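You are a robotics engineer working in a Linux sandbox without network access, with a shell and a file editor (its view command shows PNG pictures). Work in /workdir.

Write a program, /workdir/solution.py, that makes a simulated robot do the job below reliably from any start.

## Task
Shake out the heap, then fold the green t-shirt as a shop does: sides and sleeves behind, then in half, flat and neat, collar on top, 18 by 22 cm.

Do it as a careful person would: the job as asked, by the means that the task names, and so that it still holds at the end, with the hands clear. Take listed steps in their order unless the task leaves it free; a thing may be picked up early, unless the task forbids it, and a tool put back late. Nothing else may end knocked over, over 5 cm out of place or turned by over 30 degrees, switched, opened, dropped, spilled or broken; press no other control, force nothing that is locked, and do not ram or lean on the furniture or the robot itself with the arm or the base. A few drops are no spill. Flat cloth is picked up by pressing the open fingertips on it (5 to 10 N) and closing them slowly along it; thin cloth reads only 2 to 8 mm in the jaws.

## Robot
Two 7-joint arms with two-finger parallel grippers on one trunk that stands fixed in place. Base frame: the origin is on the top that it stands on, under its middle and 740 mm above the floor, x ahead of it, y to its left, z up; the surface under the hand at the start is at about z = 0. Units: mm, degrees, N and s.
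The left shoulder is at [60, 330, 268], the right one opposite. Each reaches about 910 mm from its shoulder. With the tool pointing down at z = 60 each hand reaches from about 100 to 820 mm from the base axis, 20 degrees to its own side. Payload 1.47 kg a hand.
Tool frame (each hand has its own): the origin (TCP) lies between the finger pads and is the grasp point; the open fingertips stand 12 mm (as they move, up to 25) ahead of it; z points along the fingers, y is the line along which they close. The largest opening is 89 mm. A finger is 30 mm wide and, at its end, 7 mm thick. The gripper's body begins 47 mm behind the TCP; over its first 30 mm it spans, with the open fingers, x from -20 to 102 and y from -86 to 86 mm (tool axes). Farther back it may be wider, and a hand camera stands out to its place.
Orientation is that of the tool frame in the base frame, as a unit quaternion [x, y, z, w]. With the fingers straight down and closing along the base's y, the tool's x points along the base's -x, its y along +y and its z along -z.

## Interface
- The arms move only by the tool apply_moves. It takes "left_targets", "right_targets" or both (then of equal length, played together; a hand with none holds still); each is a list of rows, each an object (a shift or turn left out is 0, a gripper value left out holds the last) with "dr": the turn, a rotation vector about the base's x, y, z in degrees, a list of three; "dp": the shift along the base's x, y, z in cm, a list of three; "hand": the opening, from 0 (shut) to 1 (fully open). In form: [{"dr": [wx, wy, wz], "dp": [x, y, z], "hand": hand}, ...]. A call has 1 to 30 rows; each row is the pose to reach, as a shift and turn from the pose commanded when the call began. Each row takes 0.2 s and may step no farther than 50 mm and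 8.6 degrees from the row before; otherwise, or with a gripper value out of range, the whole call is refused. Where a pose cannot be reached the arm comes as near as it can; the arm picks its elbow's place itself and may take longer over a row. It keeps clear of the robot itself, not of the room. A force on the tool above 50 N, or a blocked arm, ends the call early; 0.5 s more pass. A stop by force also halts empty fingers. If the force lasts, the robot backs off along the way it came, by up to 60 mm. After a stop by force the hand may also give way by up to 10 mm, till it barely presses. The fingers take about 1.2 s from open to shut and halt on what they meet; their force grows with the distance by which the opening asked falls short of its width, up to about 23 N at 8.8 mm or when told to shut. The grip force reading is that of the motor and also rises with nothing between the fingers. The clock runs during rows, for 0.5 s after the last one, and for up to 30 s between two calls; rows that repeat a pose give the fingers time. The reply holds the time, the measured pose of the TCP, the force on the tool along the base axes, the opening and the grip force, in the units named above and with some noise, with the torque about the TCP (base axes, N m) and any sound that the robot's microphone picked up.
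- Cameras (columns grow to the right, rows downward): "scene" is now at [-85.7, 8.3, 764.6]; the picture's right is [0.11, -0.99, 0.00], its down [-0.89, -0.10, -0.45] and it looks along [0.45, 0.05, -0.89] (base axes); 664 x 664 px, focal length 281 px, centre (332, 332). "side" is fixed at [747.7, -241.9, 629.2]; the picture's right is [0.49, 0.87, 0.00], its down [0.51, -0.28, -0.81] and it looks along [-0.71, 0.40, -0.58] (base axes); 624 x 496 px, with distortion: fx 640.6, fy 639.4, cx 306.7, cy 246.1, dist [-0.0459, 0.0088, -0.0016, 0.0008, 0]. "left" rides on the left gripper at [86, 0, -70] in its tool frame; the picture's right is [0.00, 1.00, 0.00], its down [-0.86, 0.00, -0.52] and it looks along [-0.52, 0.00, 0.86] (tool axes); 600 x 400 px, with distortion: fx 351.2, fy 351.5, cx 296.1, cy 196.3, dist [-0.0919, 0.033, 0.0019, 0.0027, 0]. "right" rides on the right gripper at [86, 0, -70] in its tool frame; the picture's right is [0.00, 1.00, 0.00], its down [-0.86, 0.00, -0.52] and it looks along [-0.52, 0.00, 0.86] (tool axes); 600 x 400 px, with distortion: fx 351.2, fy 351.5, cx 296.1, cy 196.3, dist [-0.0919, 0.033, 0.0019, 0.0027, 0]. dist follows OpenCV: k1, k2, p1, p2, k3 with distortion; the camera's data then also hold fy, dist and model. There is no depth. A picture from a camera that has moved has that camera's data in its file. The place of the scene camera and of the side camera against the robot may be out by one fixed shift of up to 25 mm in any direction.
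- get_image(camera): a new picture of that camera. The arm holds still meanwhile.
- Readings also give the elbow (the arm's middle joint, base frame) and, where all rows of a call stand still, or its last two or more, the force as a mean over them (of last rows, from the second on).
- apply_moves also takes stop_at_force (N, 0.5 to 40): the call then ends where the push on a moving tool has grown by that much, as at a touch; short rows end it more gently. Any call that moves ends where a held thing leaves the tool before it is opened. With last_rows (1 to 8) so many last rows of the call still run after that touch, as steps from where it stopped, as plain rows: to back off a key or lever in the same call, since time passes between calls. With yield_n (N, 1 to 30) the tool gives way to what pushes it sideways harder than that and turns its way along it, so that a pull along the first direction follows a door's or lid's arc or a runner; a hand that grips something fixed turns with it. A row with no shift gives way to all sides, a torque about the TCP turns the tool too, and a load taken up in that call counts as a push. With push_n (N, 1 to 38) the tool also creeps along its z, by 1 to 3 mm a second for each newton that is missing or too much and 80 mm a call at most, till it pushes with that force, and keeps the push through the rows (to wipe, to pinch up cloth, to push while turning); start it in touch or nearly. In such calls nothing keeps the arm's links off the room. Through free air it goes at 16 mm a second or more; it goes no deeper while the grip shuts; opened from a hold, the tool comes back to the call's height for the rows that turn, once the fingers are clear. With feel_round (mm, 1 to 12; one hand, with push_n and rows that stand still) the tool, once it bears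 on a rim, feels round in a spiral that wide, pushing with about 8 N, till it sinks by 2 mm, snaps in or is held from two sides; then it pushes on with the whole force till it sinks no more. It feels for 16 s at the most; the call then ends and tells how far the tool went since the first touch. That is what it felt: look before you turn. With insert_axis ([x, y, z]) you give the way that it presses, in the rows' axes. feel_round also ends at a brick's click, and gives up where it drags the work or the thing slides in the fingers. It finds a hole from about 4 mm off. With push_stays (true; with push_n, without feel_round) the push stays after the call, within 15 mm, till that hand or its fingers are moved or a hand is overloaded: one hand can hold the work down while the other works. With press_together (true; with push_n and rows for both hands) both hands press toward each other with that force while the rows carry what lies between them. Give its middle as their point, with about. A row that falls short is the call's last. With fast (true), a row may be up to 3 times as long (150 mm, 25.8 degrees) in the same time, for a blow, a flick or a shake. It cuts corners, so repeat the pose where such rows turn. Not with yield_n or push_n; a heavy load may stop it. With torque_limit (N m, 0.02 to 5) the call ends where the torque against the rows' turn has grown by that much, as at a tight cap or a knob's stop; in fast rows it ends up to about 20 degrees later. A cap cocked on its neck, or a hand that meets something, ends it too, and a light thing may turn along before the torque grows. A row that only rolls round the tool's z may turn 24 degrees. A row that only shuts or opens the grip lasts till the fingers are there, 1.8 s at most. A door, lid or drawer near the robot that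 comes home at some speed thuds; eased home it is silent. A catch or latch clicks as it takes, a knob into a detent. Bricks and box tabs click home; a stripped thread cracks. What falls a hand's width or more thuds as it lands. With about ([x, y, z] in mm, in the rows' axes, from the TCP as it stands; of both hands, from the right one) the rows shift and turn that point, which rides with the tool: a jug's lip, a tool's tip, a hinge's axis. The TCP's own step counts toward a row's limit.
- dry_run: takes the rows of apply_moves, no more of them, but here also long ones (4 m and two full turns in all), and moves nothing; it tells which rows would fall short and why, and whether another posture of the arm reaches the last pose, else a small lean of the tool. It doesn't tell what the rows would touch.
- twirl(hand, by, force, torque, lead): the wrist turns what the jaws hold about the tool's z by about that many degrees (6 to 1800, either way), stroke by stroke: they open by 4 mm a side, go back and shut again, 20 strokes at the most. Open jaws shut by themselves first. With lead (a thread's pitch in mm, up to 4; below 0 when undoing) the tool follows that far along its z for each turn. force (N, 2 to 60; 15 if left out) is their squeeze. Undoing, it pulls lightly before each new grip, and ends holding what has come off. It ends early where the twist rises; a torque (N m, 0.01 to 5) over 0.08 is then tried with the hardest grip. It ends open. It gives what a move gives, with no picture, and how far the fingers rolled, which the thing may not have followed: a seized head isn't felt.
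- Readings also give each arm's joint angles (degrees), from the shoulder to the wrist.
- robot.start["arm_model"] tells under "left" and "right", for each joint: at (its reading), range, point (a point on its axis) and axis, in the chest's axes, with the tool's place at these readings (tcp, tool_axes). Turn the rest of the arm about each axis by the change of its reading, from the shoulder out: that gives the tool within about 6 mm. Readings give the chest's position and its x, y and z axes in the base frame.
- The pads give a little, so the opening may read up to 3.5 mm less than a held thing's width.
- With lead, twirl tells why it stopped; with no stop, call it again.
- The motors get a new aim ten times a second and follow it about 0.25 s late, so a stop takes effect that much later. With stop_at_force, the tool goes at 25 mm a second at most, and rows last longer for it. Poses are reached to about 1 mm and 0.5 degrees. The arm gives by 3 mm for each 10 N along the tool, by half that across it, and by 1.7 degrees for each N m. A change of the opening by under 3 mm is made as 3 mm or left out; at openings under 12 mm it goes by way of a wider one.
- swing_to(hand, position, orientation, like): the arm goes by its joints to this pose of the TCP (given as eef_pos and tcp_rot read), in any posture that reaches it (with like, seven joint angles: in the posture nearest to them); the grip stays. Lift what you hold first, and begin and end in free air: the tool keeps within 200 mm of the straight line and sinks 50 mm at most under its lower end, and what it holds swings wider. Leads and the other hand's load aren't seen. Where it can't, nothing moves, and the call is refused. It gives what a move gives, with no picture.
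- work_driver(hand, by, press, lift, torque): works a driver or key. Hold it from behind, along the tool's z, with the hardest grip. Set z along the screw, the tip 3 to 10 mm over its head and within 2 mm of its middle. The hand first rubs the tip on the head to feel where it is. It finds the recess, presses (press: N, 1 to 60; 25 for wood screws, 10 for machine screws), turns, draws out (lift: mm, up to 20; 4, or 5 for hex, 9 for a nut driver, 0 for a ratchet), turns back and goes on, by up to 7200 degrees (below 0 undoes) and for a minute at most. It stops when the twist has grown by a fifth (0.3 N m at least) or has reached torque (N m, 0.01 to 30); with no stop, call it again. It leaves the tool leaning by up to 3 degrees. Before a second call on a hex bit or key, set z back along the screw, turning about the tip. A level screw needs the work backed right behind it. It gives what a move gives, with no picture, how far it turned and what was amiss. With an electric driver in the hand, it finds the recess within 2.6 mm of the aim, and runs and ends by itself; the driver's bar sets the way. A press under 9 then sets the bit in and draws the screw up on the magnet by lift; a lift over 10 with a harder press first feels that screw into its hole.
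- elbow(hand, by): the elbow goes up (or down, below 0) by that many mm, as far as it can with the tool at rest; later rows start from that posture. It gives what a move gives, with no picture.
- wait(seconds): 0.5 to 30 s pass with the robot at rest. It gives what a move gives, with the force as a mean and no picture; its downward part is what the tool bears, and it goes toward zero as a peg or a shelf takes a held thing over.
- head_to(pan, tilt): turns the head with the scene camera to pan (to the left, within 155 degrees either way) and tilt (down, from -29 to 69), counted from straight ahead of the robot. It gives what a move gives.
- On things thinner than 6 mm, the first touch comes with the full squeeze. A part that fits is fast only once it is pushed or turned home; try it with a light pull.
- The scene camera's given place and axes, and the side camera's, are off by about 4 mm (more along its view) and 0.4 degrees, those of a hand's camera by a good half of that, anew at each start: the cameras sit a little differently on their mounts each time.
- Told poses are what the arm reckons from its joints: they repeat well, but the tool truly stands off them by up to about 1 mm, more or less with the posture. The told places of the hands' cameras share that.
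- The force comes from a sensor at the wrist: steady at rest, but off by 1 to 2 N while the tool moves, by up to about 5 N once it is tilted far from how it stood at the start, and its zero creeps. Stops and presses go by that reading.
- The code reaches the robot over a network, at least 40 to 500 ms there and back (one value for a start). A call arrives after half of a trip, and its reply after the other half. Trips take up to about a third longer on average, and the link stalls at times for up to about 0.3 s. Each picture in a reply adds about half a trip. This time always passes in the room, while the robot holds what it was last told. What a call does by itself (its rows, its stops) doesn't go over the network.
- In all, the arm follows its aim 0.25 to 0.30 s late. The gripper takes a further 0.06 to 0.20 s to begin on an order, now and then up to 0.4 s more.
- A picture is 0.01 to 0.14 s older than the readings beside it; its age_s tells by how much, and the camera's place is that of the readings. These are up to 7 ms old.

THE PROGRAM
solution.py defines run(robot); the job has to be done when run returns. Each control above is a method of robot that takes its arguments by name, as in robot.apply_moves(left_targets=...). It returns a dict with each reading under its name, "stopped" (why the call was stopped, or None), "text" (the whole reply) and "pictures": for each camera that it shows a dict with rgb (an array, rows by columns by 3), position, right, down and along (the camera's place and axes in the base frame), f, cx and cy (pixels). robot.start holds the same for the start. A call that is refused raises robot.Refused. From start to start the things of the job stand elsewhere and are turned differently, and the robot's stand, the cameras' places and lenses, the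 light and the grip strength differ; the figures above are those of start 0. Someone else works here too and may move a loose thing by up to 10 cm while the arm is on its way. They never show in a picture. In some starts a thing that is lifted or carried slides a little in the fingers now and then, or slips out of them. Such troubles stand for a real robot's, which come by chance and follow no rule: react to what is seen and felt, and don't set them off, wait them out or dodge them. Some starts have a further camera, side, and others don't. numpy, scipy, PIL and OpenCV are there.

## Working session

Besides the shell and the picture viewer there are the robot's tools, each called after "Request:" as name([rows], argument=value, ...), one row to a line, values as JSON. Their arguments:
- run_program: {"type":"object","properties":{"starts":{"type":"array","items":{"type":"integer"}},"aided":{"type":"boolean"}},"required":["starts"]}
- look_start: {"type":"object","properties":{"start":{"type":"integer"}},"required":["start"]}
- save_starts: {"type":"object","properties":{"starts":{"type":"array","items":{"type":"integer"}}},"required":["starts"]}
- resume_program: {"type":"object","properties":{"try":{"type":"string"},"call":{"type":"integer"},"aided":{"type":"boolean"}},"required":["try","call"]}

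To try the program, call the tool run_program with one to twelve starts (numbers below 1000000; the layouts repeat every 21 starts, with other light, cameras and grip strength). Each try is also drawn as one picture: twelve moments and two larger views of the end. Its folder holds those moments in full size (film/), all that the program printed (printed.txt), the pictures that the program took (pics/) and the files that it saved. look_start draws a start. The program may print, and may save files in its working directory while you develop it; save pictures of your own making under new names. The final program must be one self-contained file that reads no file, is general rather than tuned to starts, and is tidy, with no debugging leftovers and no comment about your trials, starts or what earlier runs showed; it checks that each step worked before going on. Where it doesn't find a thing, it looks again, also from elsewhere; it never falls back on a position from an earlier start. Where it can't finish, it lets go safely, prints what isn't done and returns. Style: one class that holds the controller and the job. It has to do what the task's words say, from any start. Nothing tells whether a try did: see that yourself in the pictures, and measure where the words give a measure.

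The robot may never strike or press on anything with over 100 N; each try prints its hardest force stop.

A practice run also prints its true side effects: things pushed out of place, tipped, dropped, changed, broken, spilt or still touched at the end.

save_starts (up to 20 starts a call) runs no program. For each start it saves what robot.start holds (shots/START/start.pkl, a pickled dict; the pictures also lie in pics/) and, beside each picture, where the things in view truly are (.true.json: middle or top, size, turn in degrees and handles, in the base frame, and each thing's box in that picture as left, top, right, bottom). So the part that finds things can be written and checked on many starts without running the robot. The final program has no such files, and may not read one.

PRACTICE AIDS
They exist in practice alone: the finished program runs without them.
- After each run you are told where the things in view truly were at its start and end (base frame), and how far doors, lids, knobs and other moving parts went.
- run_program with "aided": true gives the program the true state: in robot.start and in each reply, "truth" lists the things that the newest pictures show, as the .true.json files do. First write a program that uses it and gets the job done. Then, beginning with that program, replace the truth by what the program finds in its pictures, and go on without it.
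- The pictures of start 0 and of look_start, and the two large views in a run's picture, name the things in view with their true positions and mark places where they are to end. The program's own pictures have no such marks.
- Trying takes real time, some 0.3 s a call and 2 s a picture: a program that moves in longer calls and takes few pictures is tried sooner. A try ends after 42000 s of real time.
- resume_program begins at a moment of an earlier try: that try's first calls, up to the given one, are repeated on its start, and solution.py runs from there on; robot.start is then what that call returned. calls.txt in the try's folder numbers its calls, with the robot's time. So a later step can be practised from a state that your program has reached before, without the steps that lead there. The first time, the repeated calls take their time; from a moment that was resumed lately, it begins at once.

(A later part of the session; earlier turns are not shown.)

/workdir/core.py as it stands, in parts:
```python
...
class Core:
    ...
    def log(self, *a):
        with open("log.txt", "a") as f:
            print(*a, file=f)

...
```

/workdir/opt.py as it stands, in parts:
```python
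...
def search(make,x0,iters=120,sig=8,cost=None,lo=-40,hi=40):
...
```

View /workdir/v/a.png

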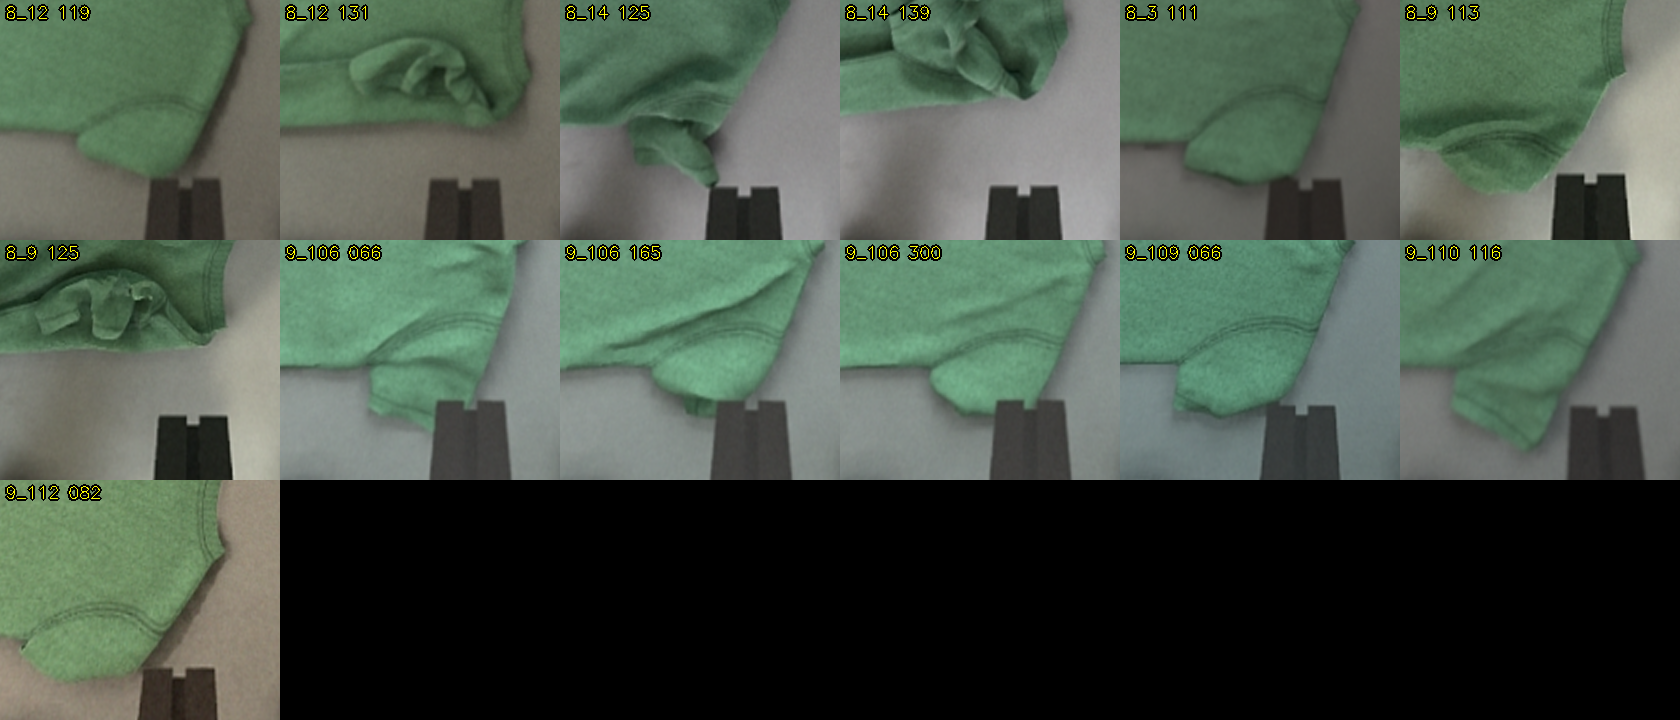

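```bash
cd /workdir; cp solution.py solution_009.py; cat > solution.py <<'EOF'
import time, os
def run(robot):
    t = time.time()
    print(os.getcwd(), list(robot.start.keys()))
    for k in range(3):
        robot.wait(seconds=2.0)
    print("wall", time.strftime("%H:%M:%S", time.gmtime(t)), time.strftime("%H:%M:%S", time.gmtime()))
EOF
```

```text
(no output)
```

Request:
resume_program(try="009_start109", call=2, aided=true)

```text
start 109: the program ran to its end; ended at 15 s after 3 calls; force stops 0; side effects: none; picture: runs/010_start109/film.png
truly, at the start (base frame, mm): green t-shirt middle [234.0, -117.0, 28.0], its own corners (two of the hem, then the upper outer ends) [[292.0, -147.0, 2.0], [281.0, -56.0, 2.0], [257.0, -23.0, 1.0], [261.0, -206.0, 1.0]], the middle of its top edge [140.0, -77.0, 2.0], 20% lying open
truly, at the end (base frame, mm): green t-shirt middle [234.0, -117.0, 28.0], its own corners (two of the hem, then the upper outer ends) [[292.0, -147.0, 2.0], [281.0, -56.0, 2.0], [257.0, -23.0, 1.0], [261.0, -206.0, 1.0]], the middle of its top edge [140.0, -77.0, 2.0], 20% lying open
/workdir/runs/010_start109 ['stopped', 'text', 'time_s', 'left_eef_pos', 'left_tcp_rot', 'left_contact_force', 'left_moment', 'left_gripper_width', 'left_grip_force', 'left_joint angles', 'left_elbow', 'right_eef_pos', 'right_tcp_rot', 'right_contact_force', 'right_moment', 'right_gripper_width', 'right_grip_force', 'right_joint angles', 'right_elbow', 'chest position', 'chest axes', 'head pan, tilt', 'truth', 'pictures', 'arm_model']
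wall 00:32:18 00:32:40
```

Request:
resume_program(try="009_start106", call=2, aided=true)

```text
start 106: the program ran to its end; ended at 16 s after 3 calls; force stops 0; side effects: none; picture: runs/011_start106/film.png
truly, at the start (base frame, mm): green t-shirt middle [259.0, -51.0, 28.0], its own corners (two of the hem, then the upper outer ends) [[312.0, -89.0, 2.0], [315.0, 2.0, 2.0], [295.0, 38.0, 1.0], [272.0, -144.0, 1.0]], the middle of its top edge [172.0, 2.0, 2.0], 20% lying open
truly, at the end (base frame, mm): green t-shirt middle [259.0, -51.0, 28.0], its own corners (two of the hem, then the upper outer ends) [[312.0, -89.0, 2.0], [315.0, 2.0, 2.0], [295.0, 38.0, 1.0], [272.0, -144.0, 1.0]], the middle of its top edge [172.0, 2.0, 2.0], 20% lying open
/workdir/runs/011_start106 ['stopped', 'text', 'time_s', 'left_eef_pos', 'left_tcp_rot', 'left_contact_force', 'left_moment', 'left_gripper_width', 'left_grip_force', 'left_joint angles', 'left_elbow', 'right_eef_pos', 'right_tcp_rot', 'right_contact_force', 'right_moment', 'right_gripper_width', 'right_grip_force', 'right_joint angles', 'right_elbow', 'chest position', 'chest axes', 'head pan, tilt', 'truth', 'pictures', 'arm_model']
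wall 00:33:51 00:34:11
```

```bash
cd /workdir; cp solution_009.py solution.py; python - <<'EOF'
import re,glob
for f in sorted(glob.glob('runs/00[89]*/log.txt')):
    L=[l for l in open(f) if not l.startswith('   ')]
    prev=None; out=[]
    for l in L:
        m=re.search(r'real (\d+) t ([\d.]+)',l); w=[float(x) for x in re.findall(r' w([\d.]+) ',l)]
        F=[eval(x)[2] for x in re.findall(r'F(\[[^\]]*\])',l)]
        cur=(l.split()[0],int(m[1]),float(m[2]),w,F)
        if prev and cur[0]=='pinch' and any(a>12 and b<12 for a,b in zip(prev[3],w)):
            out.append('%.1fs/%d '%(cur[2]-prev[2],cur[1])+','.join('%.0f>%.1f F%.0f'%(a,b,c) for a,b,c in zip(prev[3],w,F) if a>12 and b<12))
        prev=cur
    print(f[5:-8],' | '.join(out))
EOF
grep -n "push_n" exp2.py exp3.py exp_base.py core.py | head; grep -h "^flat\|^one side\|^strip\|^folded" runs/00[789]*/printed.txt | cut -c1-120
```

```text
008_start0 
008_start12 
008_start14 
008_start15 
008_start3 
008_start9 
009_start106 6.9s/256 39>2.9 F7 | 7.6s/266 39>2.9 F4 | 7.2s/189 22>2.0 F3,22>2.0 F3 | 2.6s/194 21>2.3 F4,21>0.3 F1 | 3.6s/194 38>3.2 F3 | 7.0s/550 39>4.9 F7 | 7.5s/181 38>4.3 F4 | 7.6s/166 38>3.2 F3 | 7.4s/326 22>2.0 F4,22>2.0 F3 | 6.9s/136 21>2.3 F2,20>6.4 F3 | 7.7s/122 38>4.3 F3 | 3.6s/73 38>4.1 F5 | 7.3s/152 38>3.2 F2 | 7.4s/159 38>4.1 F3 | 7.5s/191 38>4.9 F3 | 2.7s/64 38>4.3 F4 | 7.0s/132 22>2.0 F3,22>2.0 F3 | 2.8s/57 20>2.3 F1,21>2.0 F3 | 7.2s/223 20>0.9 F3,20>2.0 F3
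009_start107 3.3s/99 37>0.7 F-0 | 3.2s/114 38>4.3 F7 | 3.0s/88 38>3.6 F8 | 7.4s/244 38>3.2 F3 | 7.8s/526 37>2.5 F3 | 3.6s/248 38>2.9 F7 | 7.4s/363 38>2.9 F2 | 7.5s/155 37>2.9 F4 | 7.1s/252 28>2.9 F4,28>2.2 F2 | 2.9s/47 26>1.4 F0,26>2.9 F1 | 3.2s/58 26>2.5 F3,26>1.4 F3 | 7.6s/184 28>1.4 F3,28>3.2 F3
009_start109 7.3s/276 39>2.4 F8 | 7.2s/273 39>4.1 F5 | 3.5s/80 32>2.8 F3,32>2.8 F4 | 3.6s/216 32>2.4 F2,32>4.3 F4 | 7.3s/534 32>2.4 F4,32>3.2 F3 | 7.1s/431 34>2.0 F3,34>0.8 F4
009_start110 7.4s/272 39>2.9 F6 | 3.6s/144 38>3.6 F7 | 7.9s/196 38>2.9 F5 | 7.4s/577 38>3.6 F5 | 12.0s/832 38>3.2 F3 | 7.2s/267 28>8.6 F3,28>2.5 F3 | 2.6s/54 26>2.5 F4,26>2.2 F3 | 3.0s/64 26>2.5 F2,26>2.2 F2 | 12.8s/492 28>0.0 F1,28>0.4 F1
009_start112 11.9s/386 38>3.6 F4 | 7.3s/213 38>2.9 F4 | 2.9s/57 38>2.5 F3 | 2.5s/116 22>2.1 F4,22>2.5 F4 | 7.7s/526 21>4.0 F3,20>0.0 F3 | 3.2s/187 38>3.6 F3 | 7.8s/297 38>4.4 F5 | 11.8s/223 38>2.9 F3 | 7.4s/256 38>3.6 F4 | 3.0s/58 38>2.9 F3 | 7.4s/210 38>4.8 F3 | 7.2s/135 21>0.0 F1,22>2.5 F3 | 3.6s/95 39>4.4 F5 | 7.3s/215 39>4.8 F8
009_start115 2.9s/126 39>2.4 F6 | 7.3s/246 38>4.3 F6 | 7.4s/175 38>4.1 F4 | 7.4s/783 28>6.0 F7,28>2.8 F4
exp2.py:11:            r = self.move(push_n=7, **{h: [self.changed(h)] * 3 + [self.changed(h, gap=g) for g in (gap * .66, gap * .33, 0)] for h in down})
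exp2.py:12:            if r: self.move(push_n=7, **{h: [self.changed(h, gap=0)] for h in down})
core.py:194:                if stopped or "push_n" in options:
flat [295. 230.] [0.997 0.078] 16.0 51.0 0.0
one side [273. 221.] [1.    0.028] 11.3 46.0 edge -102
strip [297.01  27.29] [[ 1.   -0.04]
folded [308.85 136.81] [[ 1.   -0.07]
flat [325. 193.] [1.    0.029] 5.0 31.0 0.0
one side [268. 197.] [ 1.    -0.002] 7.9 38.0 edge -94
strip [338. -13.] [[ 1.  0.]
folded [337.51 103.51] [[ 1.    0.05]
flat [322. 193.] [0.998 0.066] 8.5 31.0 0.0
one side [267. 199.] [0.998 0.069] 7.4 28.0 edge -92
strip [327.64   2.44] [[ 1.    0.03]
folded [318.63 109.62] [[ 1.    0.04]
flat [311. 202.] [0.999 0.039] 3.8 28.0 0.0
one side [228. 209.] [1.    0.019] 8.6 38.0 edge -90
strip [341.88   1.22] [[ 1.    0.02]
folded [339. 112.] [[ 1.  0.]
flat [327. 197.] [ 0.998 -0.055] 5.9 23.0 0.0
one side [295. 206.] [ 0.998 -0.06 ] 5.7 23.0 edge -91
strip [323.  -1.] [[ 1.  0.]
folded [322.46 140.01] [[ 1.   -0.01]
flat [325. 192.] [0.999 0.036] 2.2 16.0 0.0
flat [324. 187.] [0.999 0.044] 3.2 25.0 0.0
flat [322. 187.] [0.999 0.05 ] 3.2 25.0 0.0
one side [235. 187.] [1.    0.018] 2.8 12.0 edge -98
flat [374. 201.] [ 0.991 -0.134] 21.1 63.0 0.0
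one side [299. 204.] [ 0.989 -0.15 ] 25.4 79.0 edge -124
strip [278.41 -15.  ] [[ 0.99 -0.13]
folded [279.15  88.  ] [[ 0.96 -0.27]
flat [336. 210.] [ 1.    -0.002] 2.6 29.0 0.0
one side [235. 212.] [ 1.    -0.006] 2.9 12.0 edge -91
strip [326.  -1.] [[ 1.  0.]
flat [340. 214.] [ 1.    -0.031] 2.4 11.0 0.0
one side [230. 222.] [1.    0.016] 3.1 11.0 edge -95
strip [316.   8.] [[ 1.  0.]
flat [328. 211.] [ 0.997 -0.081] 6.5 43.0 0.0
flat [341. 221.] [1.   0.03] 64.9 244.0 0.0
```

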